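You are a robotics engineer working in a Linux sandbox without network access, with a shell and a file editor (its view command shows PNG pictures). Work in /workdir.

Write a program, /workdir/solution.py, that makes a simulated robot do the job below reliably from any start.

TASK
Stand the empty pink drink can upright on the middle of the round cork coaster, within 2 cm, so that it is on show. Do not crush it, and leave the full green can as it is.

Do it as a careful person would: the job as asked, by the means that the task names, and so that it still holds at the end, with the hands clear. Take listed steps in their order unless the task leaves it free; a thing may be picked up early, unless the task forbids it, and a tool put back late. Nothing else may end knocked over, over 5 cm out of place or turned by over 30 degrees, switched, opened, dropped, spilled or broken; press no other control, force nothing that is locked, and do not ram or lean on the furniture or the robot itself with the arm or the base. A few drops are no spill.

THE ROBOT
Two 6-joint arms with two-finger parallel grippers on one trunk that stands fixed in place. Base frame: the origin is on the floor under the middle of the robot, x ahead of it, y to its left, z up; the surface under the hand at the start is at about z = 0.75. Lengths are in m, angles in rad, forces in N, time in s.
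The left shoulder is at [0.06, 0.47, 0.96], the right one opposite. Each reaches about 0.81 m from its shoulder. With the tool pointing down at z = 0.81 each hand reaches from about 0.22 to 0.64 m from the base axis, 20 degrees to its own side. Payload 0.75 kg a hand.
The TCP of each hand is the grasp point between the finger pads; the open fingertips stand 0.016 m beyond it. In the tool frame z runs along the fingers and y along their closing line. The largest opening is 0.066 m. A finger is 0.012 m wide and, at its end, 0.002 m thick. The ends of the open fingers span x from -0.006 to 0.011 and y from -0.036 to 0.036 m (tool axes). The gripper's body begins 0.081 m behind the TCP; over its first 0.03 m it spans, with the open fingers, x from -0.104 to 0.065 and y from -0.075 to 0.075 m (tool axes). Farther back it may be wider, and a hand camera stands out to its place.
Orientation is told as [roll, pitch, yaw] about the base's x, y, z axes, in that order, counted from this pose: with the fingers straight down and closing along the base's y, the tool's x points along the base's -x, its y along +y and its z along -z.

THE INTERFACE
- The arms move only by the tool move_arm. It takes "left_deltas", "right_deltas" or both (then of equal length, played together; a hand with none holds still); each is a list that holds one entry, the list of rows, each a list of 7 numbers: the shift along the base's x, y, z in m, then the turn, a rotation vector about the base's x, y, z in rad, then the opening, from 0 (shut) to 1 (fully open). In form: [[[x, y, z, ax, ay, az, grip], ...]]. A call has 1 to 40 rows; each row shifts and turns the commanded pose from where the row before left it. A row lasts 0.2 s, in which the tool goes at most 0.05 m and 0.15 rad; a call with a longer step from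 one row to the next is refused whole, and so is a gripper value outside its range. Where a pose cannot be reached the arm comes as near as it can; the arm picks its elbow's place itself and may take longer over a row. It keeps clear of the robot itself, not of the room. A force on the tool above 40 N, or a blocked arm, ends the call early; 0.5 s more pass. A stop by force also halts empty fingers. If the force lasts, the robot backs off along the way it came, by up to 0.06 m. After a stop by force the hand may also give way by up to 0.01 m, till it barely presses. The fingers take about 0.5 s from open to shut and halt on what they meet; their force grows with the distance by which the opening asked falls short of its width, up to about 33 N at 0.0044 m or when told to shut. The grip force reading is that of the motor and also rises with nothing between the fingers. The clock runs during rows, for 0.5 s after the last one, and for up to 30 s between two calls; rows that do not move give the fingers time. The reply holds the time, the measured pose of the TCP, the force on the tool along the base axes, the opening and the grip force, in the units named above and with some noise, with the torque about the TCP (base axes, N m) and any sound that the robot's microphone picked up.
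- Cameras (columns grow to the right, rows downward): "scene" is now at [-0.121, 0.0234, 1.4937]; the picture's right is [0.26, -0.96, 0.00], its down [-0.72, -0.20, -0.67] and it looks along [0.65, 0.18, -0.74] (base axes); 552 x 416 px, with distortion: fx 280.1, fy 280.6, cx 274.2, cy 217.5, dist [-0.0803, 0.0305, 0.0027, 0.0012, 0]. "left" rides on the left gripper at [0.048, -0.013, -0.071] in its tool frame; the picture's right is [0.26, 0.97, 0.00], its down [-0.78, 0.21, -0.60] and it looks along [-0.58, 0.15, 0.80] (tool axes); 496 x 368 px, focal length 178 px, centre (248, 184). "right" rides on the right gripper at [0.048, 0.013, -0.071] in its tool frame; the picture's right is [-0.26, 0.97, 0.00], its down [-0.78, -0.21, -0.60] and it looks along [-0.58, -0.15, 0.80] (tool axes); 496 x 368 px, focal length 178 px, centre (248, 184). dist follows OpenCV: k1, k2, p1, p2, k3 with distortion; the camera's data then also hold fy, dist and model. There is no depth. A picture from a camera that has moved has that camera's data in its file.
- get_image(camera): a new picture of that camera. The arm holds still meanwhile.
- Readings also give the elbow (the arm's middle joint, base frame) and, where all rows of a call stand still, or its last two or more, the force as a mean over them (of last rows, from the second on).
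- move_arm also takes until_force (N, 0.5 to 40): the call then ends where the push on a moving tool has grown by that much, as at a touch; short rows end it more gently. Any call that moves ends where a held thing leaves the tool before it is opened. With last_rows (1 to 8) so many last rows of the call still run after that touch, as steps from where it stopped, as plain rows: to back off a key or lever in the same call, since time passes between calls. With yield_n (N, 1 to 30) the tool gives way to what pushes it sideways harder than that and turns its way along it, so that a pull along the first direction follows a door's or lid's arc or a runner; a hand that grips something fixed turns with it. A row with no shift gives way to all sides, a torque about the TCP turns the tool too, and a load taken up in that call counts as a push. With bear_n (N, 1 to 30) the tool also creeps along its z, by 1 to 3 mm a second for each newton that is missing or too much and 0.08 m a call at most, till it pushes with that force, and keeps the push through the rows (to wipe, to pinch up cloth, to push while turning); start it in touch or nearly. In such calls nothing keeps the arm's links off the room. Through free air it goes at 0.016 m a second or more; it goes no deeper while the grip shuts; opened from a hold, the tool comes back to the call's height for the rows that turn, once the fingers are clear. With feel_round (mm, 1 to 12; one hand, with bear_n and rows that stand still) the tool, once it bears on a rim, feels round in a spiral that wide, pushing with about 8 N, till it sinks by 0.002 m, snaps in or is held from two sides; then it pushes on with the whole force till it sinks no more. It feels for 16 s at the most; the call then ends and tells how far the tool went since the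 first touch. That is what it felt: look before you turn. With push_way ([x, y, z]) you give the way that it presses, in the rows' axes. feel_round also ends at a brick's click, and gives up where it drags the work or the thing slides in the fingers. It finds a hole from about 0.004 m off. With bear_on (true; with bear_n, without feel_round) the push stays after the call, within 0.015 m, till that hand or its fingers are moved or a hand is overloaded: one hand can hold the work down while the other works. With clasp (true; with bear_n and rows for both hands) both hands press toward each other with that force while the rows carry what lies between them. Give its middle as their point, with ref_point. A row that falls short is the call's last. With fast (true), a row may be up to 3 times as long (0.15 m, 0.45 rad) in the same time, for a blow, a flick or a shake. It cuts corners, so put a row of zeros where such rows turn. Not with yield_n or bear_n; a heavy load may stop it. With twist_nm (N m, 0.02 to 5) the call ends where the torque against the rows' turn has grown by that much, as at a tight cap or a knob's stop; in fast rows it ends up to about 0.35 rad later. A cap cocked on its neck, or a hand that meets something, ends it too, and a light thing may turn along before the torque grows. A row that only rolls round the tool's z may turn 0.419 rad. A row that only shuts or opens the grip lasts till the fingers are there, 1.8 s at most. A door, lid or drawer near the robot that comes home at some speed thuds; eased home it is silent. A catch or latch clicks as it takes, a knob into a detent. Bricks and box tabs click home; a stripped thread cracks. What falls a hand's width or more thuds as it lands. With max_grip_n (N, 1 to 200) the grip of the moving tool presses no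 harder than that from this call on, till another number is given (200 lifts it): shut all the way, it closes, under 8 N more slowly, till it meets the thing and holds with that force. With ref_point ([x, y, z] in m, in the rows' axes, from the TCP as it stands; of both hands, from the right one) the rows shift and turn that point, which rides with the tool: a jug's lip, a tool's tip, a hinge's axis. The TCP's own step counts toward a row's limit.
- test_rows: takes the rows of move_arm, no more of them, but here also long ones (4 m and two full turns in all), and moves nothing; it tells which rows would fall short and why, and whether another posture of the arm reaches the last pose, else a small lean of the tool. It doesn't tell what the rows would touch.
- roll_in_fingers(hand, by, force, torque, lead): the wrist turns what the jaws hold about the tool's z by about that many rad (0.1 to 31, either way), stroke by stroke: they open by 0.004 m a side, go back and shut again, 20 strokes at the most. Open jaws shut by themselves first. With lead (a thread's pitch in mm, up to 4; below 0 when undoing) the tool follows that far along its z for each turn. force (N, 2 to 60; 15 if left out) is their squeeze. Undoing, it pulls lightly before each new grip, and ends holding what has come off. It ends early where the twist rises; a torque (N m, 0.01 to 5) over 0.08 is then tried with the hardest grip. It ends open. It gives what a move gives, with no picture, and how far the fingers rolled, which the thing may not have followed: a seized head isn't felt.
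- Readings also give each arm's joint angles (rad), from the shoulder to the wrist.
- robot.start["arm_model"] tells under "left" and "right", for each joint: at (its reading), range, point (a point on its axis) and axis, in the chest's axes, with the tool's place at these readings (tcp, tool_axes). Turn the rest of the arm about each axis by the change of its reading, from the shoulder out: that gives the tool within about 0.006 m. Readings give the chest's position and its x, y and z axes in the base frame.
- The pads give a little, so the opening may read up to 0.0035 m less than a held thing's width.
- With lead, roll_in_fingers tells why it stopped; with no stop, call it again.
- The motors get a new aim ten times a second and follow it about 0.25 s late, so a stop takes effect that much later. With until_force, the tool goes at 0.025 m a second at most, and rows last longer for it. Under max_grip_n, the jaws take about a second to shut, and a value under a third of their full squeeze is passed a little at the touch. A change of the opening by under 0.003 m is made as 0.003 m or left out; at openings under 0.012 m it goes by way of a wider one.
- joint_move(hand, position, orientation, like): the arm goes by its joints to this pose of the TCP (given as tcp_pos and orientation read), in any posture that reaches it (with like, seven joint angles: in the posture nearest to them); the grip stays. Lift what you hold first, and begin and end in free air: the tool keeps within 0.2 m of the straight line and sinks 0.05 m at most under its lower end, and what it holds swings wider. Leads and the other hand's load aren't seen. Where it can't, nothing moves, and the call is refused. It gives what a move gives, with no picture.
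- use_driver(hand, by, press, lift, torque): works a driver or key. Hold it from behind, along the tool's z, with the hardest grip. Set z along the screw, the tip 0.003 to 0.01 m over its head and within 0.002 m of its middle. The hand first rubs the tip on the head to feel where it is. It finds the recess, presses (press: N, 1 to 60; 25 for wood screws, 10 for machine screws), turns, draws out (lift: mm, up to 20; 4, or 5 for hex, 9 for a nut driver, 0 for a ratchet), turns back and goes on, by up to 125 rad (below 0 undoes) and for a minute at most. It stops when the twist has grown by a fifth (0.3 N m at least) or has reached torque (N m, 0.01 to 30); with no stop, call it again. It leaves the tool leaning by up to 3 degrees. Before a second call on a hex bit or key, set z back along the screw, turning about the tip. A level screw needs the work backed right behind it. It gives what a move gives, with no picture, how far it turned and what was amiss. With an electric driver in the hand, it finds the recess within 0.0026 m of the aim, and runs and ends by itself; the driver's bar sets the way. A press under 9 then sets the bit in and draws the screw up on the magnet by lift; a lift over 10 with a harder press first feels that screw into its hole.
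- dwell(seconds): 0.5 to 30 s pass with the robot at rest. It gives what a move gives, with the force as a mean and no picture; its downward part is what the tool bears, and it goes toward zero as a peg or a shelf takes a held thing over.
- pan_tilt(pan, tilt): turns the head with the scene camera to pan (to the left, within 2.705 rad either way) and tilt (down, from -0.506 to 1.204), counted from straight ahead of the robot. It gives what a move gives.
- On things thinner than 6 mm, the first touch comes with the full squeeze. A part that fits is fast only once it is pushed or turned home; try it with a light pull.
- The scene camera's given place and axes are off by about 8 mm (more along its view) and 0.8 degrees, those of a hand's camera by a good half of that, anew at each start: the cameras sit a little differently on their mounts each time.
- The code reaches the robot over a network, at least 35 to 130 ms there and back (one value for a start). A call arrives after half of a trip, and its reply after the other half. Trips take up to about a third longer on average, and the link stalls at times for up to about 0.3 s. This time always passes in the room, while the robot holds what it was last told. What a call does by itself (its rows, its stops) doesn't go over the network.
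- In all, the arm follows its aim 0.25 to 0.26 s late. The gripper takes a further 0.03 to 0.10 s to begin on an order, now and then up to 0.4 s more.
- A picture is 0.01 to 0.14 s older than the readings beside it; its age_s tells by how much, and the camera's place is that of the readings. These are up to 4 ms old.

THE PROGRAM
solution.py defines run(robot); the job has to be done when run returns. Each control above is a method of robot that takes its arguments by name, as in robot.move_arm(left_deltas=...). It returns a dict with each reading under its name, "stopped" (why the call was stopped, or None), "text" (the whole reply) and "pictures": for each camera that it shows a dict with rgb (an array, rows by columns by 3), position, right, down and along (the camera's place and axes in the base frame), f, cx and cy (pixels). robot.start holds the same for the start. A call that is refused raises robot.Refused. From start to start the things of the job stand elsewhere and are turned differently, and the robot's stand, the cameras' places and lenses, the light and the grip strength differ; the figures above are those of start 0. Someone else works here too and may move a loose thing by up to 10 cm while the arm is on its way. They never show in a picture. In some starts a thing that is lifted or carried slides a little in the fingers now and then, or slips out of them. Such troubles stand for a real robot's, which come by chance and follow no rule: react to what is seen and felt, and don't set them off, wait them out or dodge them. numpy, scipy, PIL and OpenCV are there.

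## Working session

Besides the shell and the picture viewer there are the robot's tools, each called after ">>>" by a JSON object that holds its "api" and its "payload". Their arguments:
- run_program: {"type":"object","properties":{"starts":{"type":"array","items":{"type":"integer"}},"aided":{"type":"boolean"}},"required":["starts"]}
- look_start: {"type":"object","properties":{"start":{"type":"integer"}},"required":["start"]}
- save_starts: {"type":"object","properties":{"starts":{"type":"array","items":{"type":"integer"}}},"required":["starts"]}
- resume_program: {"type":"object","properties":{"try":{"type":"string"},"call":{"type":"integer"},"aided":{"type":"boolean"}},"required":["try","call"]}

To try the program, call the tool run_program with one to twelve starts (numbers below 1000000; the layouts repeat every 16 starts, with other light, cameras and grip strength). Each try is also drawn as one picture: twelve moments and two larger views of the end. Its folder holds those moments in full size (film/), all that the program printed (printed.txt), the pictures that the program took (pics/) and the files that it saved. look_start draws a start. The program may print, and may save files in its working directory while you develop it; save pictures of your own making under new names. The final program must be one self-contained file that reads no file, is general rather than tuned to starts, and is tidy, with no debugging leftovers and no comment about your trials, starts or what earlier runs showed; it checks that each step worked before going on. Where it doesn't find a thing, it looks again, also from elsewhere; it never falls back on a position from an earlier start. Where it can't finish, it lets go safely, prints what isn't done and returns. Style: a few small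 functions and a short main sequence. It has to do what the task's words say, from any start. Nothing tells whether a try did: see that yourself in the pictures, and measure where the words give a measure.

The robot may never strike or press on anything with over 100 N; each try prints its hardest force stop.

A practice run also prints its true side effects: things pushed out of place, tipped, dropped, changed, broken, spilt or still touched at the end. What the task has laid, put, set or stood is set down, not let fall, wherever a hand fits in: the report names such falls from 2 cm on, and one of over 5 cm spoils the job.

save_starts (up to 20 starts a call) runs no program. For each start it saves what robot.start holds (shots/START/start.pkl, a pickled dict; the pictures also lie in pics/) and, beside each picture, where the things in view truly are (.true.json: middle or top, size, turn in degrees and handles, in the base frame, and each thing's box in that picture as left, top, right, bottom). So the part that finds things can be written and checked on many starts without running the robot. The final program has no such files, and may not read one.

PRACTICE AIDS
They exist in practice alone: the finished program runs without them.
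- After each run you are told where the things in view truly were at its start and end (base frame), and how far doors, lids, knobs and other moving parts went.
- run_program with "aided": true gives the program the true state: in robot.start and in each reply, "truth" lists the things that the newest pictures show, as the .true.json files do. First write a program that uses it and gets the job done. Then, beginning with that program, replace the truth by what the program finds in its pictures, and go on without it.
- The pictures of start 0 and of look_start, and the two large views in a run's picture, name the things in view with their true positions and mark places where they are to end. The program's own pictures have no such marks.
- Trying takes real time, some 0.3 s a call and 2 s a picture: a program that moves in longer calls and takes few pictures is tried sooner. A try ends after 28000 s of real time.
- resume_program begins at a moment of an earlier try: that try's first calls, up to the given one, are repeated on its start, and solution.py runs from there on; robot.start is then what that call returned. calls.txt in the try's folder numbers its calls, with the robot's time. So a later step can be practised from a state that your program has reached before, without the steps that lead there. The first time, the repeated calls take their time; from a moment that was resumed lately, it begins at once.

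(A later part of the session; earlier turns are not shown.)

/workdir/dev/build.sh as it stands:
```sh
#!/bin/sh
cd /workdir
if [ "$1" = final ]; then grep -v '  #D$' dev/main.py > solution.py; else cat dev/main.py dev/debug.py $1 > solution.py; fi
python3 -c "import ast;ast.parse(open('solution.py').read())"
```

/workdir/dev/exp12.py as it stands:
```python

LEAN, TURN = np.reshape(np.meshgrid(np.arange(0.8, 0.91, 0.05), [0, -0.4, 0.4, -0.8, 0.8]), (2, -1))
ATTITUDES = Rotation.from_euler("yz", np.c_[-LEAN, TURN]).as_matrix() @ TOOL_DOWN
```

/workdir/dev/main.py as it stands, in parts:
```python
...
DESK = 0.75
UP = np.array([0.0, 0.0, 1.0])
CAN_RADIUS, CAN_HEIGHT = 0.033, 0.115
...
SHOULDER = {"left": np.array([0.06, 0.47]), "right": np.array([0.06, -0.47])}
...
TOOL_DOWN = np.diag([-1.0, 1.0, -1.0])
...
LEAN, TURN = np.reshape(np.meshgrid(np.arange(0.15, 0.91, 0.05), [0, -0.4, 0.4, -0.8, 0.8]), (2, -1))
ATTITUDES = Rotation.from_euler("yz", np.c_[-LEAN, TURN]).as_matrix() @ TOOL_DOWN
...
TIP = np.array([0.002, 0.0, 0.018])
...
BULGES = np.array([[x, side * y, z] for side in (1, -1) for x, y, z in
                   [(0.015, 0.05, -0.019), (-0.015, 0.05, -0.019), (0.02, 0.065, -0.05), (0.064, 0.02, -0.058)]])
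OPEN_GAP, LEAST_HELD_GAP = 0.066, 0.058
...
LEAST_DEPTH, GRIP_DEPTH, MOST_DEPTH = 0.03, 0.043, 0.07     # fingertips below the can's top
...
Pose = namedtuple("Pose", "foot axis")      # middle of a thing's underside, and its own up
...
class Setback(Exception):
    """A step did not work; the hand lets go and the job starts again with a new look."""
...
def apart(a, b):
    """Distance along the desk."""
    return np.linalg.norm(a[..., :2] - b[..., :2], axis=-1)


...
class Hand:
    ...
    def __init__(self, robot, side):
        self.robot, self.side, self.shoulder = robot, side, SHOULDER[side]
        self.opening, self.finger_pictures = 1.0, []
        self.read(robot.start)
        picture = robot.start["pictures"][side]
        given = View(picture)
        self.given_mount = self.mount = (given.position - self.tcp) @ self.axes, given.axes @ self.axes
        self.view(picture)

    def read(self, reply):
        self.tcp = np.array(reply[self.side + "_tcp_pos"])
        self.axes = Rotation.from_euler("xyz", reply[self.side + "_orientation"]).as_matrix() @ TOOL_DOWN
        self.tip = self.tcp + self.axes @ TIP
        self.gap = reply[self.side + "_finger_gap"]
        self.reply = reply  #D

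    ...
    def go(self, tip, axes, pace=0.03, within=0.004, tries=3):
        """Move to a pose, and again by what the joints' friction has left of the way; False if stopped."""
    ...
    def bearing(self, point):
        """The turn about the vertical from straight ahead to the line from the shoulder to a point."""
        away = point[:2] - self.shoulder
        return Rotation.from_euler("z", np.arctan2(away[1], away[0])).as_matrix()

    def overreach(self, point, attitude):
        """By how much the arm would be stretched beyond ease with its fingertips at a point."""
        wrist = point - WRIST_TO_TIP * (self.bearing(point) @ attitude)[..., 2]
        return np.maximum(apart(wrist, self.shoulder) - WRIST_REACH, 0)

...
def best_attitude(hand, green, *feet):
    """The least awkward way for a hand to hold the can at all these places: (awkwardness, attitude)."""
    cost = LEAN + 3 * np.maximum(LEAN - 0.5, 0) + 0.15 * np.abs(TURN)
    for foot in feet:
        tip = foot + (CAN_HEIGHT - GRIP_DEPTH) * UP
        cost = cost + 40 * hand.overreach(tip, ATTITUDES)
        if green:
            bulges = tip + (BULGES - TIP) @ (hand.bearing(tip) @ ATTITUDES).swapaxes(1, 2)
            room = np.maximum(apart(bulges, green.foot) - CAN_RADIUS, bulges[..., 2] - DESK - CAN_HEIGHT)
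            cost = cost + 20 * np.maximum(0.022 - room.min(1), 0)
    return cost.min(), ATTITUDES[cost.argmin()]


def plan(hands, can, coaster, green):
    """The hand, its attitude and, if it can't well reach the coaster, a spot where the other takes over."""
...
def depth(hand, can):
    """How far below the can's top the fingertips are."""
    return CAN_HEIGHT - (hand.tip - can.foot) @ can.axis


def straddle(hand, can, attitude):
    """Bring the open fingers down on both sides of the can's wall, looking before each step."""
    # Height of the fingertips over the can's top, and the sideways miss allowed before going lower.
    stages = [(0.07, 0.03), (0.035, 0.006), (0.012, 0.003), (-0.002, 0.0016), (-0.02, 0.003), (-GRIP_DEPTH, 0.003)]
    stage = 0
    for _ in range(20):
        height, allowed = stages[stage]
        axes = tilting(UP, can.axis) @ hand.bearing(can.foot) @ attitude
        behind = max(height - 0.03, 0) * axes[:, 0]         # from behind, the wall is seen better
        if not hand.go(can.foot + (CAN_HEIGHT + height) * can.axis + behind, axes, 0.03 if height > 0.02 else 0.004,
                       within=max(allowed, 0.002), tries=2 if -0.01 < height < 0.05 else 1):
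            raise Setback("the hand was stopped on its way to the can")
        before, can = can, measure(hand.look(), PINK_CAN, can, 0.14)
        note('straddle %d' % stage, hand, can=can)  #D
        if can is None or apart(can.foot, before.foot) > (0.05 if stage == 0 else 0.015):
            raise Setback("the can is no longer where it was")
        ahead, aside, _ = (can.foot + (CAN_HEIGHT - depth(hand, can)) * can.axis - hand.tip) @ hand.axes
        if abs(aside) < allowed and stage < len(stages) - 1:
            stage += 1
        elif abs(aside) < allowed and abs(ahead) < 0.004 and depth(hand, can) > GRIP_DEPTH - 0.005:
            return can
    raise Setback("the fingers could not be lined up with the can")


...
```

```bash
cd /workdir && cut -c1-220 runs/027_start181/log.txt | head -40; ls runs/027_start181/pics | head -40
```

```text
survey can=[485.1 -102.8 750.0] coaster=[435.8 200.9 750.0] green=[400.0 -200.0 750.0] | cal 0.97 [-0.5 -2.0 10.9];cal 0.96 [-2.7 0.9 -2.2];pink can 0.80 0.83;coaster 0.99 1.00;green 0.67
PLAN left cost 1.90 lean/turn [-0.85  0.  ] None
straddle 0 can=[481.1 -160.7 747.2]/[-3.0 -0.8] off(x -73.8 y -45.0 d -39.3) gap 66.1/0.1 F[-13 16 1] t12 TRUE[483 -153 807] 0 rel -9 | cal 0.93 [-0.6 -2.1 11.2];pink can 0.80 0.90
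SETBACK the can is no longer where it was
risen gap 66.1/0.1 F[14 -18 -2] t17 TRUE[483 -157 807] 0 rel -9 | 
survey can=[480.4 -153.6 750.0] coaster=[435.8 200.7 750.0] green=[400.0 -200.0 750.0] | pink can 0.78 0.84;coaster 0.99 1.00;green 0.74
PLAN right cost 2.98 lean/turn [-0.8  0.4] [468.6 -60.3 750.0]
straddle 0 can=[485.9 -155.8 749.4]/[-2.9 1.1] off(x -31.8 y 2.4 d -42.5) gap 66.1/0.1 F[-12 -7 2] t25 TRUE[483 -157 807] 0 rel 7 | cal 0.97 [-2.9 0.9 -2.3];pink can 0.74 0.88
straddle 1 can=[486.5 -155.8 749.8]/[-2.7 1.3] off(x -7.2 y -1.2 d -31.0) gap 66.1/0.0 F[-12 -8 3] t27 TRUE[483 -157 807] 0 rel 7 | cal 0.96 [-2.9 0.8 -2.3];pink can 0.67 0.91
straddle 2 can=[485.0 -155.2 749.8]/[-2.4 1.3] off(x 0.5 y 1.7 d -12.6) gap 66.1/0.1 F[-10 -8 4] t29 TRUE[483 -157 807] 0 rel 7 | cal 0.94 [-2.7 0.8 -2.3];pink can 0.68 0.89
straddle 3 can=[484.3 -155.0 749.0]/[-2.2 1.7] off(x 0.4 y -0.1 d 2.0) gap 66.1/0.1 F[3 2 2] t32 TRUE[483 -157 807] 0 rel 7 | cal 0.93 [-2.8 0.9 -2.3];pink can 0.75 0.90
straddle 4 can=[484.1 -155.1 748.6]/[-2.0 1.9] off(x 0.3 y 0.5 d 18.7) gap 66.1/0.0 F[3 2 5] t34 TRUE[483 -158 808] 0 rel 7 | cal 0.92 [-2.8 0.9 -2.3];pink can 0.96 0.97
straddle 5 can=[486.5 -155.3 749.1]/[-1.8 1.5] off(x 3.6 y 0.6 d 26.4) gap 66.1/0.1 F[-4 0 18] t37 TRUE[486 -159 808] 0 rel 9 | cal 0.94 [-2.8 0.9 -2.2];pink can 1.00 0.97
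straddle 5 can=[486.8 -155.7 748.7]/[-2.3 1.6] off(x 5.2 y 0.6 d 26.0) gap 66.1/0.0 F[-15 -5 26] t39 TRUE[486 -159 808] 0 rel 9 | cal 0.93 [-2.8 0.9 -2.2];pink can 1.00 0.97
SETBACK stop: stopped in row 6 (right hand): the force on the tool passed its limit at 40 N (the readings are from after the stop); the commanded pose is now the measured one
SETBACK the hand was stopped on its way to the can
risen gap 66.1/0.0 F[14 9 -5] t45 TRUE[486 -160 807] 0 rel 11 | 
survey can=[483.7 -156.1 750.0] coaster=[435.8 200.7 750.0] green=[400.0 -200.0 750.0] | pink can 0.76 0.81;coaster 0.99 1.00;green 0.73
PLAN right cost 3.03 lean/turn [-0.8  0.4] [471.1 -62.2 750.0]
straddle 0 can=[488.7 -158.6 748.3]/[-2.0 1.6] off(x -33.7 y -0.9 d -48.9) gap 66.1/0.0 F[-12 -7 3] t52 TRUE[486 -160 807] 0 rel 9 | cal 0.92 [-2.6 0.8 -2.2];pink can 0.71 0.90
straddle 1 can=[489.8 -158.0 749.7]/[-2.6 1.1] off(x -3.0 y 0.5 d -30.2) gap 66.1/0.0 F[-12 -8 2] t54 TRUE[486 -160 807] 0 rel 9 | cal 0.90 [-2.5 0.7 -2.2];pink can 0.61 0.90
straddle 2 can=[488.5 -157.7 749.3]/[-2.4 1.4] off(x 0.5 y 2.6 d -12.0) gap 66.1/0.1 F[2 2 3] t57 TRUE[486 -160 807] 0 rel 10 | cal 0.89 [-2.5 0.5 -2.3];pink can 0.66 0.91
straddle 3 can=[488.0 -156.9 749.3]/[-2.4 1.4] off(x -0.7 y -0.7 d 0.8) gap 66.1/0.1 F[1 -2 4] t59 TRUE[486 -160 807] 0 rel 9 | cal 0.89 [-2.2 0.5 -2.2];pink can 0.77 0.93
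straddle 4 can=[487.1 -156.6 749.1]/[-2.1 1.5] off(x 1.0 y 0.7 d 19.3) gap 66.1/0.0 F[3 0 4] t61 TRUE[486 -160 808] 0 rel 9 | cal 0.90 [-2.4 0.6 -2.3];pink can 1.00 0.97
straddle 5 can=[487.8 -156.1 749.2]/[-1.4 1.4] off(x 4.0 y 0.6 d 26.2) gap 66.1/0.0 F[-6 -2 17] t64 TRUE[488 -160 808] 1 rel 10 | cal 0.90 [-2.3 0.6 -2.3];pink can 1.00 0.97
straddle 5 can=[488.2 -156.2 749.0]/[-2.1 1.3] off(x 6.2 y 0.7 d 26.9) gap 66.1/0.0 F[-15 -5 28] t66 TRUE[488 -160 808] 1 rel 8 | cal 0.90 [-2.3 0.6 -2.2];pink can 1.00 0.97
straddle 5 can=[488.3 -156.5 749.0]/[-0.8 1.3] off(x 8.9 y 0.8 d 26.0) gap 66.1/0.0 F[-11 0 37] t68 TRUE[489 -160 808] 1 rel 9 | cal 0.90 [-2.3 0.5 -2.3];pink can 1.00 0.94
SETBACK stop: stopped in row 3 (right hand): the force on the tool passed its limit at 46 N (the readings are from after the stop); the commanded pose is now the measured one
SETBACK the hand was stopped on its way to the can
risen gap 66.1/0.0 F[14 9 -6] t73 TRUE[487 -161 807] 0 rel 11 | 
survey can=[486.0 -156.6 750.0] coaster=[435.8 201.0 750.0] green=[400.0 -200.0 750.0] | pink can 0.74 0.84;coaster 0.99 1.00;green 0.72
PLAN right cost 3.03 lean/turn [-0.8  0.4] [472.7 -62.5 750.0]
straddle 0 can=[490.2 -159.3 749.5]/[-2.7 0.8] off(x -29.4 y 5.6 d -46.6) gap 66.1/0.1 F[-12 -7 2] t80 TRUE[487 -161 807] 0 rel 9 | cal 0.90 [-2.3 0.5 -2.3];pink can 0.69 0.90
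straddle 1 can=[491.1 -158.1 749.8]/[-2.7 0.9] off(x -6.1 y -1.2 d -30.7) gap 66.1/0.1 F[-12 -7 5] t82 TRUE[487 -161 807] 0 rel 9 | cal 0.89 [-2.2 0.4 -2.3];pink can 0.64 0.91
straddle 2 can=[490.3 -157.7 749.8]/[-2.8 1.0] off(x -0.1 y -0.9 d -10.8) gap 66.1/0.0 F[-12 -8 4] t84 TRUE[487 -161 807] 0 rel 10 | cal 0.88 [-2.0 0.4 -2.2];pink can 0.69 0.86
straddle 3 can=[489.7 -157.5 749.7]/[-2.5 1.0] off(x 2.9 y 1.0 d -1.0) gap 66.1/0.0 F[2 2 5] t87 TRUE[487 -161 807] 0 rel 9 | cal 0.88 [-2.0 0.4 -2.1];pink can 0.75 0.89
straddle 4 can=[489.6 -157.9 749.0]/[-2.4 1.3] off(x -1.0 y 0.3 d 20.3) gap 66.1/0.1 F[-2 -1 3] t89 TRUE[489 -162 807] 0 rel 10 | cal 0.88 [-2.2 0.4 -2.2];pink can 0.97 0.97
straddle 5 can=[491.0 -157.0 749.4]/[-1.6 1.0] off(x 3.1 y 0.6 d 26.3) gap 66.1/0.1 F[-7 -4 18] t92 TRUE[491 -161 808] 1 rel 10 | cal 0.88 [-2.1 0.4 -2.2];pink can 1.00 0.94
straddle 5 can=[492.4 -157.3 749.1]/[-1.8 0.9] off(x 7.8 y 0.5 d 26.6) gap 66.1/0.1 F[-15 -5 28] t94 TRUE[492 -161 808] 1 rel 8 | cal 0.88 [-2.0 0.4 -2.2];pink can 1.00 0.97
straddle 5 can=[492.7 -157.3 749.0]/[-1.5 0.9] off(x 9.0 y 0.6 d 26.0) gap 66.1/0.0 F[1 4 36] t96 TRUE[492 -162 808] 1 rel 8 | cal 0.88 [-2.0 0.4 -2.1];pink can 1.00 0.97
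000_left.json
000_left.png
000_right.json
000_right.png
000_scene.json
000_scene.png
005_scene.json
005_scene.png
007_left.json
007_left.png
014_scene.json
014_scene.png
016_right.json
016_right.png
018_right.json
018_right.png
021_right.json
021_right.png
024_right.json
024_right.png
027_right.json
027_right.png
029_right.json
029_right.png
031_right.json
031_right.png
039_scene.json
039_scene.png
041_right.json
041_right.png
043_right.json
043_right.png
047_right.json
047_right.png
049_right.json
049_right.png
052_right.json
052_right.png
054_right.json
054_right.png
```

View /workdir/runs/027_start181/film.png

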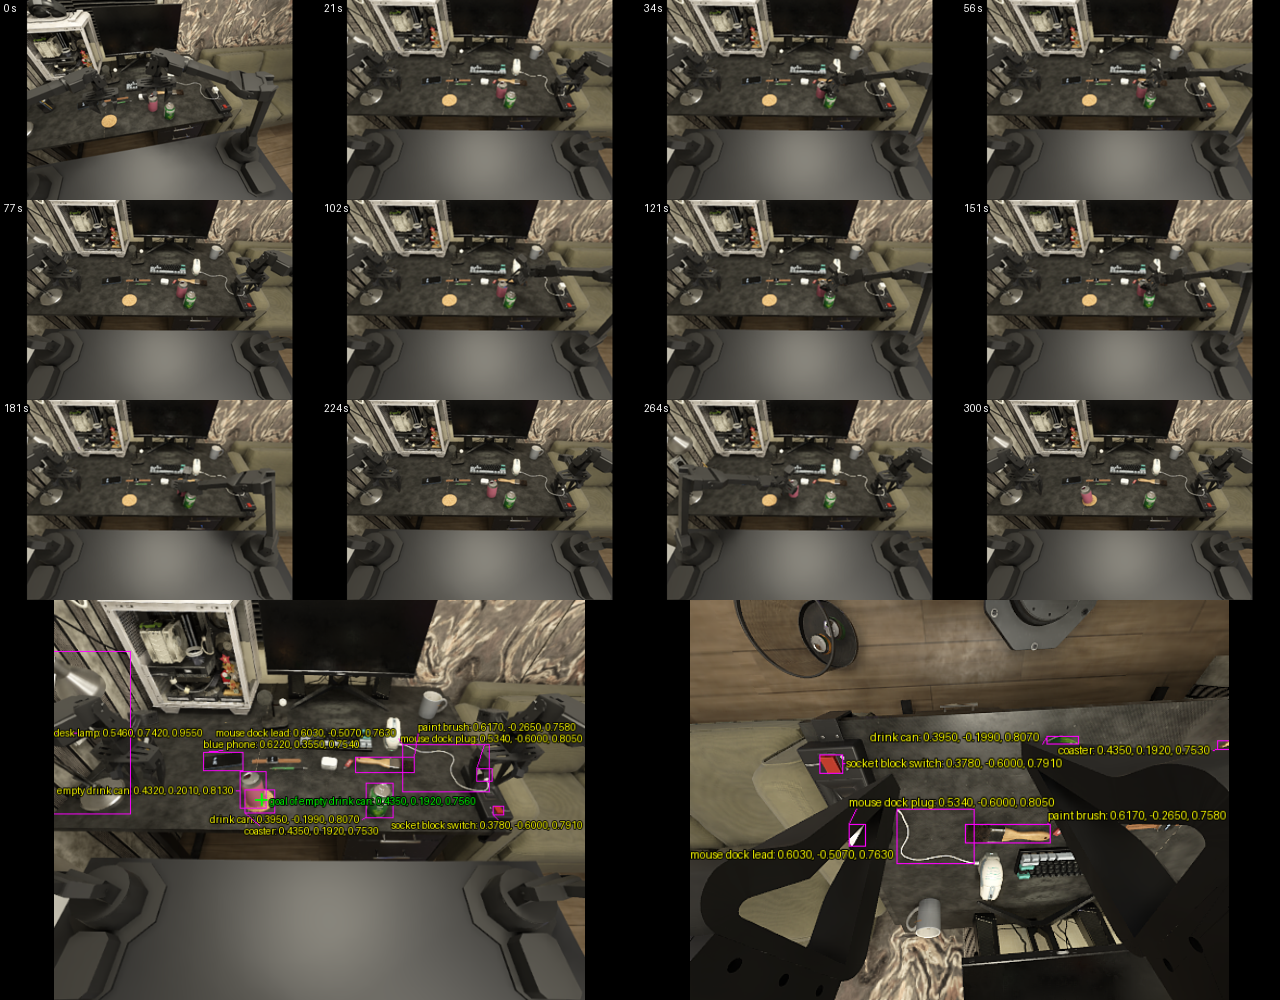

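```bash
cd /workdir && cat dev/plans.py; ls shots | head -30; python3 - <<'EOF'
import json,glob
print(json.load(open(sorted(glob.glob('shots/0/pics/*scene.true.json'))[0])) if glob.glob('shots/0/pics/*scene.true.json') else glob.glob('shots/0/*/*'))
EOF
```

```text
import sys,pickle,json,glob,time
exec(open('dev/main.py').read()+open('dev/debug.py').read())
class H(Hand):
    def __init__(s,n): s.side=n;s.shoulder=SHOULDER[n]
for i in range(16):
    d=f'shots/{i}';th={}
    for c in['scene','left','right']:
        for t in json.load(open(f'{d}/pics/000_{c}.true.json'))['things']:
            if 'centre' in t: th[t['name']]=Pose(np.r_[t['centre'][:2],DESK],UP)
    t0=time.time();print(i,end=' ')
    hs=[H('left'),H('right')]
    h,a,spot=plan(hs,th['empty drink can'],th['coaster'],th.get('drink can'))
    if spot is not None: print('   then',end=' ');plan(hs,spot,th['coaster'],th.get('drink can'))
print(time.time()-t0)
0
1
10
11
12
13
14
15
2
3
4
5
6
7
8
9
{'time_s': 0.0, 'things': [{'name': 'empty drink can', 'centre': [0.374, -0.145, 0.807], 'size': [0.066, 0.064, 0.115], 'yaw': -16.0, 'tilt': 0, 'foot_top_z': [0.75, 0.865], 'box': [352, 244, 382, 281]}, {'name': 'coaster', 'top': [0.361, 0.087, 0.756], 'size': [0.08, 0.08], 'yaw': 117.0}, {'name': 'coaster', 'centre': [0.361, 0.087, 0.753], 'size': [0.1, 0.1, 0.006], 'yaw': 117.0, 'tilt': 0, 'foot_top_z': [0.75, 0.756], 'box': [273, 246, 305, 274]}, {'name': 'drink can', 'centre': [0.415, -0.25, 0.807], 'size': [0.066, 0.066, 0.115], 'yaw': -90.0, 'tilt': 0, 'foot_top_z': [0.75, 0.865], 'box': [387, 241, 419, 277]}, {'name': 'buckle watch strap', 'centre': [0.573, 0.118, 0.752], 'moves': 'turns', 'axis': [-1.0, -0.03, 0.0], 'pivot': [0.574, 0.088, 0.752], 'now': 0.9, 'shut_open': [-20.0, 75.0], 'box': [285, 209, 302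, 215]}, {'name': 'smart watch', 'centre': [0.575, 0.065, 0.755], 'size': [0.037, 0.043, 0.01], 'yaw': 2.0, 'tilt': 0, 'foot_top_z': [0.75, 0.76], 'box': [300, 209, 315, 218]}, {'name': 'pen', 'centre': [0.533, 0.0, 0.755], 'size': [0.142, 0.012, 0.01], 'yaw': -88.0, 'tilt': 0, 'foot_top_z': [0.75, 0.76], 'box': [304, 221, 342, 229]}, {'name': 'blue phone', 'centre': [0.572, 0.255, 0.754], 'size': [0.071, 0.147, 0.008], 'yaw': 11.0, 'tilt': 0, 'foot_top_z': [0.75, 0.758], 'box': [238, 196, 278, 213]}, {'name': 'long watch strap', 'centre': [0.577, 0.0, 0.752], 'moves': 'turns', 'axis': [1.0, 0.03, 0.0], 'pivot': [0.576, 0.042, 0.752], 'now': 0.8, 'shut_open': [-20.0, 75.0], 'box': [313, 212, 337, 221]}, {'name': 'earbud case lid', 'centre': [0.555, -0.15, 0.771], 'handles': [[0.534, -0.147, 0.771]], 'moves': 'turns', 'axis': [0.14, 0.99, 0.0], 'pivot': [0.577, -0.153, 0.766], 'now': -0.0, 'shut_open': [0.0, 105.0], 'box': [359, 219, 376, 233]}, {'name': 'earbud case', 'centre': [0.555, -0.15, 0.758], 'size': [0.058, 0.044, 0.016], 'yaw': -98.0, 'tilt': 0, 'foot_top_z': [0.75, 0.766], 'box': [357, 226, 375, 235]}, {'name': 'red usb stick', 'centre': [0.565, -0.226, 0.754], 'size': [0.008, 0.018, 0.042], 'yaw': 45.0, 'tilt': 90, 'foot_top_z': [0.75, 0.758], 'box': [382, 227, 394, 238]}, {'name': 'control key', 'centre': [0.659, -0.048, 0.776], 'handles': [[0.658, -0.048, 0.781]], 'moves': 'slides', 'axis': [0.0, 0.0, -1.0], 'now': -0.0, 'shut_open': [0.0, 0.004], 'box': [338, 197, 345, 202]}, {'name': 'system key', 'centre': [0.658, -0.071, 0.776], 'handles': [[0.657, -0.071, 0.781]], 'moves': 'slides', 'axis': [0.0, 0.0, -1.0], 'now': -0.0, 'shut_open': [0.0, 0.004], 'box': [344, 199, 351, 204]}, {'name': 'paint brush', 'centre': [0.567, -0.365, 0.758], 'size': [0.22, 0.051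, 0.017], 'yaw': -99.0, 'tilt': 0, 'foot_top_z': [0.75, 0.767], 'handles': [[0.577, -0.301, 0.758]], 'box': [395, 227, 463, 256]}, {'name': 'shift key', 'centre': [0.677, -0.058, 0.776], 'handles': [[0.677, -0.058, 0.782]], 'moves': 'slides', 'axis': [0.0, 0.0, -1.0], 'now': -0.0, 'shut_open': [0.0, 0.004], 'box': [338, 193, 350, 200]}]}
```

```bash
cd /workdir && cat > dev/moved.py <<'EOF'
import sys,json,io,contextlib
exec(open(sys.argv[1] if len(sys.argv)>1 else 'dev/main.py').read()+open('dev/debug.py').read())
class H(Hand):
    def __init__(s,n): s.side=n;s.shoulder=SHOULDER[n];s.reluctance=np.zeros(len(LEAN))
def room(hand,att,foot,green):
    tip=foot+(CAN_HEIGHT-GRIP_DEPTH)*UP
    b=tip+(BULGES-TIP)@(hand.bearing(tip)@att).T
    return np.maximum(apart(b,green.foot)-CAN_RADIUS,b[:,2]-DESK-CAN_HEIGHT).min()
rng=np.random.default_rng(0);R=[]
for i in range(16):
    d=f'shots/{i}';th={}
    for c in['scene','left','right']:
        for t in json.load(open(f'{d}/pics/000_{c}.true.json'))['things']:
            if 'centre' in t: th[t['name']]=Pose(np.r_[t['centre'][:2],DESK],UP)
    hs=[H('left'),H('right')];g=th.get('drink can');co=th['coaster']
    if g is None: print('no green',i);continue
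    edge=th['smart watch'].foot[0]-0.575
    for k in range(40):
        a=rng.uniform(0,6.283);r=rng.uniform(0.04,0.1)
        f=th['empty drink can'].foot+[r*np.cos(a),r*np.sin(a),0]
        if apart(f,g.foot)<0.08 or apart(f,co.foot)<0.09 or f[0]>0.5+edge: continue
        with contextlib.redirect_stdout(io.StringIO()): h,att,spot=plan(hs,Pose(f,UP),co,g)
        to=(spot or co).foot
        lean,turn=Rotation.from_matrix(att@TOOL_DOWN).as_euler('yzx')[:2]
        path=min(room(h,att,p,g) for p in np.linspace(f,to,12))
        R.append((room(h,att,f,g),path,max(h.overreach(f+.072*UP,att),h.overreach(to+.072*UP,att)),-lean,turn,i,apart(f,g.foot),f[0],f[1],h.side=='left',spot is not None))
R=np.array(R);np.set_printoptions(precision=3,suppress=True,linewidth=150)
print(len(R),'room<0.012',(R[:,0]<0.012).sum(),'path<0.012',(R[:,1]<0.012).sum(),'over>0.01',(R[:,2]>0.01).sum(),'lean max',R[:,3].max())
print(R[np.argsort(R[:,1])[:14]]);print(R[np.argsort(-R[:,2])[:5]])
EOF
python3 dev/moved.py; grep -h -A3 "no longer" runs/0{15,18,25,26}*/log.txt | grep -E "^risen" | sed 's/.*TRUE/TRUE/' 
```

```text
no green 1
no green 6
476 room<0.012 5 path<0.012 6 over>0.01 0 lean max 0.7000000000000002
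[[ 0.     0.     0.     0.5    0.    10.     0.119  0.529 -0.149  0.     0.   ]
 [ 0.039  0.005  0.     0.25   0.    13.     0.084  0.432 -0.216  0.     1.   ]
 [ 0.008  0.008  0.002  0.5   -0.4   10.     0.112  0.545 -0.171  0.     0.   ]
 [ 0.009  0.009  0.     0.3    0.    11.     0.084  0.485 -0.153  0.     1.   ]
 [ 0.011  0.011  0.001  0.3    0.    11.     0.095  0.496 -0.145  0.     1.   ]
 [ 0.011  0.011  0.     0.3    0.     5.     0.11   0.504 -0.178  0.     1.   ]
 [ 0.012  0.012  0.001  0.35  -0.4   11.     0.098  0.509 -0.147  0.     1.   ]
 [ 0.012  0.012  0.002  0.45   0.    10.     0.12   0.486 -0.132  0.     0.   ]
 [ 0.018  0.014  0.     0.4    0.     5.     0.136  0.53  -0.18   0.     1.   ]
 [ 0.015  0.015  0.     0.5    0.    10.     0.141  0.569 -0.153  0.     0.   ]
 [ 0.015  0.015  0.002  0.35  -0.4   11.     0.104  0.506 -0.14   0.     1.   ]
 [ 0.015  0.015  0.     0.25   0.     5.     0.101  0.485 -0.152  0.     1.   ]
 [ 0.015  0.015  0.     0.25   0.4   11.     0.094  0.445 -0.143  0.     1.   ]
 [ 0.015  0.015  0.     0.25   0.    10.     0.114  0.543 -0.166  0.     1.   ]]
[[ 0.105  0.105  0.005  0.6    0.    10.     0.233  0.598 -0.058  0.     0.   ]
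 [ 0.125  0.125  0.005  0.5    0.    11.     0.178  0.455 -0.058  1.     0.   ]
 [ 0.135  0.135  0.004  0.55   0.    11.     0.198  0.493 -0.039  1.     0.   ]
 [ 0.099  0.099  0.004  0.55   0.    10.     0.225  0.587 -0.059  0.     0.   ]
 [ 0.123  0.123  0.003  0.5    0.    11.     0.162  0.424 -0.078  1.     0.   ]]
TRUE[536 -23 807] 0 | 
TRUE[536 -23 807] 0 | 
TRUE[339 -37 807] 0 | 
TRUE[339 -37 807] 0 | 
TRUE[333 61 807] 0 | 
TRUE[333 61 807] 0 | 
TRUE[394 64 807] 0 | 
TRUE[394 64 807] 0 | 
TRUE[406 -81 807] 0 | 
TRUE[406 -81 807] 0 | 
TRUE[324 -9 807] 0 | 
TRUE[324 -9 807] 0 | 
TRUE[542 -37 807] 0 | 
TRUE[542 -37 807] 0 | 
TRUE[464 -48 807] 0 rel 0 | 
TRUE[365 219 807] 0 rel -2 | 
TRUE[517 -27 807] 0 rel -11 | 
```

```bash
cd /workdir && python3 - <<'EOF'
import glob,re,numpy as np
H={0:.07,1:.035,2:.012,3:-.002,4:-.02,5:-.043}
S={k:[] for k in H}
for f in sorted(glob.glob('runs/02[1-7]*/log.txt')):
    for l in open(f):
        m=re.match(r'straddle (\d) .* d (-?[0-9.]+)\).*F\[(-?\d+) (-?\d+) (-?\d+)\]',l)
        if m and '181' not in f: S[int(m[1])].append((-H[int(m[1])]*1e3-float(m[2]),int(m[5])))
for k,v in S.items():
    v=np.array(v);print(k,len(v),np.percentile(v[:,0],[0,10,50,90,100]).round(1),np.sort(v[:,0])[-5:].round(1),'Fz max',v[:,1].max())
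EOF
```

```text
0 53 [-121.9  -25.5  -10.7   -0.5    4.5] [-0.2  0.4  1.2  2.3  4.5] Fz max 3.0
1 46 [-68.6  -5.2  -2.4   0.8   3. ] [0.9 1.3 1.5 1.8 3. ] Fz max 2.0
2 40 [-44.3  -2.5   0.5   2.5   3.8] [2.5 2.6 2.9 3.  3.8] Fz max 6.0
3 41 [-5.1 -3.1 -0.1  2.1  2.4] [2.1 2.2 2.2 2.4 2.4] Fz max 7.0
4 38 [-4.1 -0.8  1.2  3.8  6.8] [3.7 3.9 4.3 4.7 6.8] Fz max 7.0
5 40 [-2.4 -1.5  0.5  2.3  5.9] [2.3 2.3 2.6 2.9 5.9] Fz max 7.0
```

```bash
cd /workdir && python3 - <<'EOF'
s=open('dev/main.py').read()
def rep(a,b):
    global s
    assert s.count(a)==1,a
    s=s.replace(a,b)
rep("(0.02, 0.065, -0.05)","(0.03, 0.065, -0.05)")
rep("cost = cost + 20 * np.maximum(0.022 - room.min(1), 0)","cost = cost + 2000 * np.maximum(0.025 - room.min(1), 0) ** 2")
rep("cost = LEAN + 3 * np.maximum(LEAN - 0.5, 0) + 0.15 * np.abs(TURN)","cost = LEAN + 3 * np.maximum(LEAN - 0.5, 0) + 0.15 * np.abs(TURN) + hand.times_blocked")
rep("""        self.opening, self.finger_pictures = 1.0, []
""","""        self.opening, self.finger_pictures = 1.0, []
        self.times_blocked = np.zeros(len(ATTITUDES))
""")
rep("""        if not hand.go(can.foot + (CAN_HEIGHT + height) * can.axis + behind, axes, 0.03 if height > 0.02 else 0.004,
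                       within=max(allowed, 0.002), tries=2 if -0.01 < height < 0.05 else 1):
            raise Setback("the hand was stopped on its way to the can")
""","""        free = hand.go(can.foot + (CAN_HEIGHT + height) * can.axis + behind, axes, 0.03 if height > 0.02 else 0.004,
                       within=max(allowed, 0.002), tries=2 if -0.01 < height < 0.05 else 1)
""")
rep("""            raise Setback("the can is no longer where it was")
""","""            raise Setback("the can is no longer where it was")
        if not free or depth(hand, can) < -height - 0.012:
            hand.times_blocked += np.linalg.norm(ATTITUDES - attitude, axis=(1, 2)) < 0.3
            raise Setback("the hand was blocked on its way to the can")
""")
open('dev/main.py','w').write(s)
EOF
sed -i 's/s.reluctance=/s.times_blocked=/' dev/moved.py; sed -i 's/s.shoulder=SHOULDER\[n\]$/s.shoulder=SHOULDER[n];s.times_blocked=0/' dev/plans.py; python3 dev/moved.py; python3 dev/plans.py
```

```text
no green 1
no green 6
476 room<0.012 7 path<0.012 9 over>0.01 0 lean max 0.7000000000000002
[[ 0.039  0.005  0.     0.25   0.    13.     0.084  0.432 -0.216  0.     1.   ]
 [ 0.015  0.01   0.     0.35  -0.4    5.     0.128  0.522 -0.179  0.     1.   ]
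 [ 0.011  0.011  0.001  0.35   0.    11.     0.126  0.526 -0.125  0.     1.   ]
 [ 0.011  0.011  0.001  0.35  -0.4   11.     0.098  0.509 -0.147  0.     1.   ]
 [ 0.011  0.011  0.002  0.35  -0.4   11.     0.104  0.506 -0.14   0.     1.   ]
 [ 0.011  0.011  0.001  0.3    0.    11.     0.095  0.496 -0.145  0.     1.   ]
 [ 0.011  0.011  0.     0.3    0.4   11.     0.084  0.485 -0.153  0.     1.   ]
 [ 0.011  0.011  0.     0.3    0.     5.     0.11   0.504 -0.178  0.     1.   ]
 [ 0.012  0.012  0.002  0.5   -0.4   10.     0.122  0.558 -0.169  0.     0.   ]
 [ 0.013  0.013  0.     0.35   0.4    5.     0.125  0.519 -0.175  0.     1.   ]
 [ 0.015  0.015  0.     0.25   0.    10.     0.119  0.529 -0.149  0.     1.   ]
 [ 0.015  0.015  0.     0.25   0.    10.     0.112  0.545 -0.171  0.     1.   ]
 [ 0.015  0.015  0.     0.25   0.     5.     0.101  0.485 -0.152  0.     1.   ]
 [ 0.015  0.015  0.     0.25   0.    10.     0.099  0.549 -0.194  0.     1.   ]]
[[ 0.105  0.105  0.005  0.6    0.    10.     0.233  0.598 -0.058  0.     0.   ]
 [ 0.125  0.125  0.005  0.5    0.    11.     0.178  0.455 -0.058  1.     0.   ]
 [ 0.135  0.135  0.004  0.55   0.    11.     0.198  0.493 -0.039  1.     0.   ]
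 [ 0.099  0.099  0.004  0.55   0.    10.     0.225  0.587 -0.059  0.     0.   ]
 [ 0.123  0.123  0.003  0.5    0.    11.     0.162  0.424 -0.078  1.     0.   ]]
0 PLAN right cost 0.48 lean/turn [-0.15  0.  ] [367.2 -22.9 750.0]
   then PLAN left cost 0.15 lean/turn [-0.15  0.  ] None
1 PLAN left cost 0.15 lean/turn [-0.15  0.  ] None
2 PLAN left cost 0.20 lean/turn [-0.2  0. ] None
3 PLAN right cost 0.49 lean/turn [-0.2  0. ] [415.2 -3.8 750.0]
   then PLAN left cost 0.20 lean/turn [-0.2  0. ] None
4 PLAN left cost 0.15 lean/turn [-0.15  0.  ] None
5 PLAN right cost 0.84 lean/turn [-0.25  0.  ] [472.6 -28.1 750.0]
   then PLAN left cost 0.50 lean/turn [-0.5  0. ] None
6 PLAN left cost 0.20 lean/turn [-0.2  0. ] None
7 PLAN right cost 0.26 lean/turn [-0.15  0.4 ] None
8 PLAN left cost 0.15 lean/turn [-0.15  0.  ] None
9 PLAN left cost 0.15 lean/turn [-0.15  0.  ] None
10 PLAN right cost 0.50 lean/turn [-0.5  0. ] None
11 PLAN right cost 0.83 lean/turn [-0.3  0. ] [479.1 -27.1 750.0]
   then PLAN left cost 0.50 lean/turn [-0.5  0. ] None
12 PLAN left cost 0.15 lean/turn [-0.15  0.  ] None
13 PLAN right cost 0.66 lean/turn [-0.25  0.  ] [450.3 -16.3 750.0]
   then PLAN left cost 0.35 lean/turn [-0.35  0.  ] None
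14 PLAN left cost 0.15 lean/turn [-0.15  0.  ] None
15 PLAN left cost 0.15 lean/turn [-0.15  0.  ] None
0.005027294158935547
```

```bash
cd /workdir && cat dev/exp12.py > dev/exp13.py && cat >> dev/exp13.py <<'EOF'
BULGES[2::4,0]=0.02
_ba=best_attitude
def best_attitude(hand, green, *feet):
    return _ba(hand, green if hand.times_blocked.any() else None, *feet)
EOF
dev/build.sh dev/exp13.py
```

```text
(no output)
```

>>> {"api": "run_program", "payload": {"starts": [181], "aided": true}}

```text
start 181: the program ran to its end; ended at 173 s after 146 calls; force stops 0; side effects: none; picture: runs/028_start181/film.png
truly, at the start (base frame, m): empty drink can middle [0.486, -0.107, 0.807], turned 105.0 degrees; coaster top [0.435, 0.193, 0.756], turned 19.0 degrees; coaster middle [0.435, 0.193, 0.753], turned 19.0 degrees; drink can middle [0.396, -0.2, 0.807], turned -90.0 degrees; pen middle [0.583, 0.1, 0.755], turned -88.0 degrees; smart watch middle [0.625, 0.165, 0.755], turned 2.0 degrees; long watch strap middle [0.627, 0.1, 0.752], turned to 0.8 degrees (shut -20.0, open 75.0); buckle watch strap middle [0.623, 0.218, 0.752], turned to 0.9 degrees (shut -20.0, open 75.0); earbud case lid middle [0.605, -0.05, 0.771], turned to -0.0 degrees (shut 0.0, open 105.0); earbud case middle [0.605, -0.05, 0.758], turned -98.0 degrees; blue phone middle [0.622, 0.355, 0.754], turned 11.0 degrees
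truly, at the end (base frame, m): empty drink can middle [0.431, 0.198, 0.813], turned 124.0 degrees; drink can middle [0.396, -0.2, 0.807], turned -89.0 degrees; socket block switch middle [0.378, -0.6, 0.791], turned to 7.0 degrees (shut -7.0, open 7.0); coaster middle [0.436, 0.192, 0.753], turned 19.0 degrees; mouse dock plug middle [0.534, -0.6, 0.805], turned -90.0 degrees; mouse dock lead middle [0.603, -0.507, 0.763]; blue phone middle [0.622, 0.355, 0.754], turned 11.0 degrees; paint brush middle [0.617, -0.265, 0.758], turned -99.0 degrees; desk lamp middle [0.546, 0.742, 0.955], turned 85.0 degrees
truly, parts that move: long watch strap turns from -20 (shut) to 75 (open) degrees: 0.8 at the start, 0.8 to 0.8 on the way, 0.8 at the end; buckle watch strap turns from -20 (shut) to 75 (open) degrees: 0.9 at the start, 0.9 to 0.9 on the way, 0.9 at the end; earbud case lid turns from 0 (shut) to 105 (open) degrees: -0 at the start, -0 to -0 on the way, -0 at the end; socket block switch turns from -7 (shut) to 7 (open) degrees: 7 at the start, 7 to 7 on the way, 7 at the end; space bar slides from 0 (shut) to 4 (open) mm: -0 at the start, -0 to -0 on the way, -0 at the end; second alt key slides from 0 (shut) to 4 (open) mm: -0 at the start, -0 to -0 on the way, -0 at the end; alt key slides from 0 (shut) to 4 (open) mm: -0 at the start, -0 to -0 on the way, -0 at the end; function key slides from 0 (shut) to 4 (open) mm: -0 at the start, -0 to -0 on the way, -0 at the end
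PLAN left cost 1.90 lean/turn [-0.85  0.  ] None
SETBACK the hand was blocked on its way to the can
PLAN right cost 2.36 lean/turn [-0.8  0. ] [480.8 -52.8 750.0]
PLAN left cost 1.76 lean/turn [-0.8 -0.4] None
SETBACK the can is no longer where it was
PLAN left cost 1.76 lean/turn [-0.8 -0.4] None
The pink can stands on the middle of the coaster.
```

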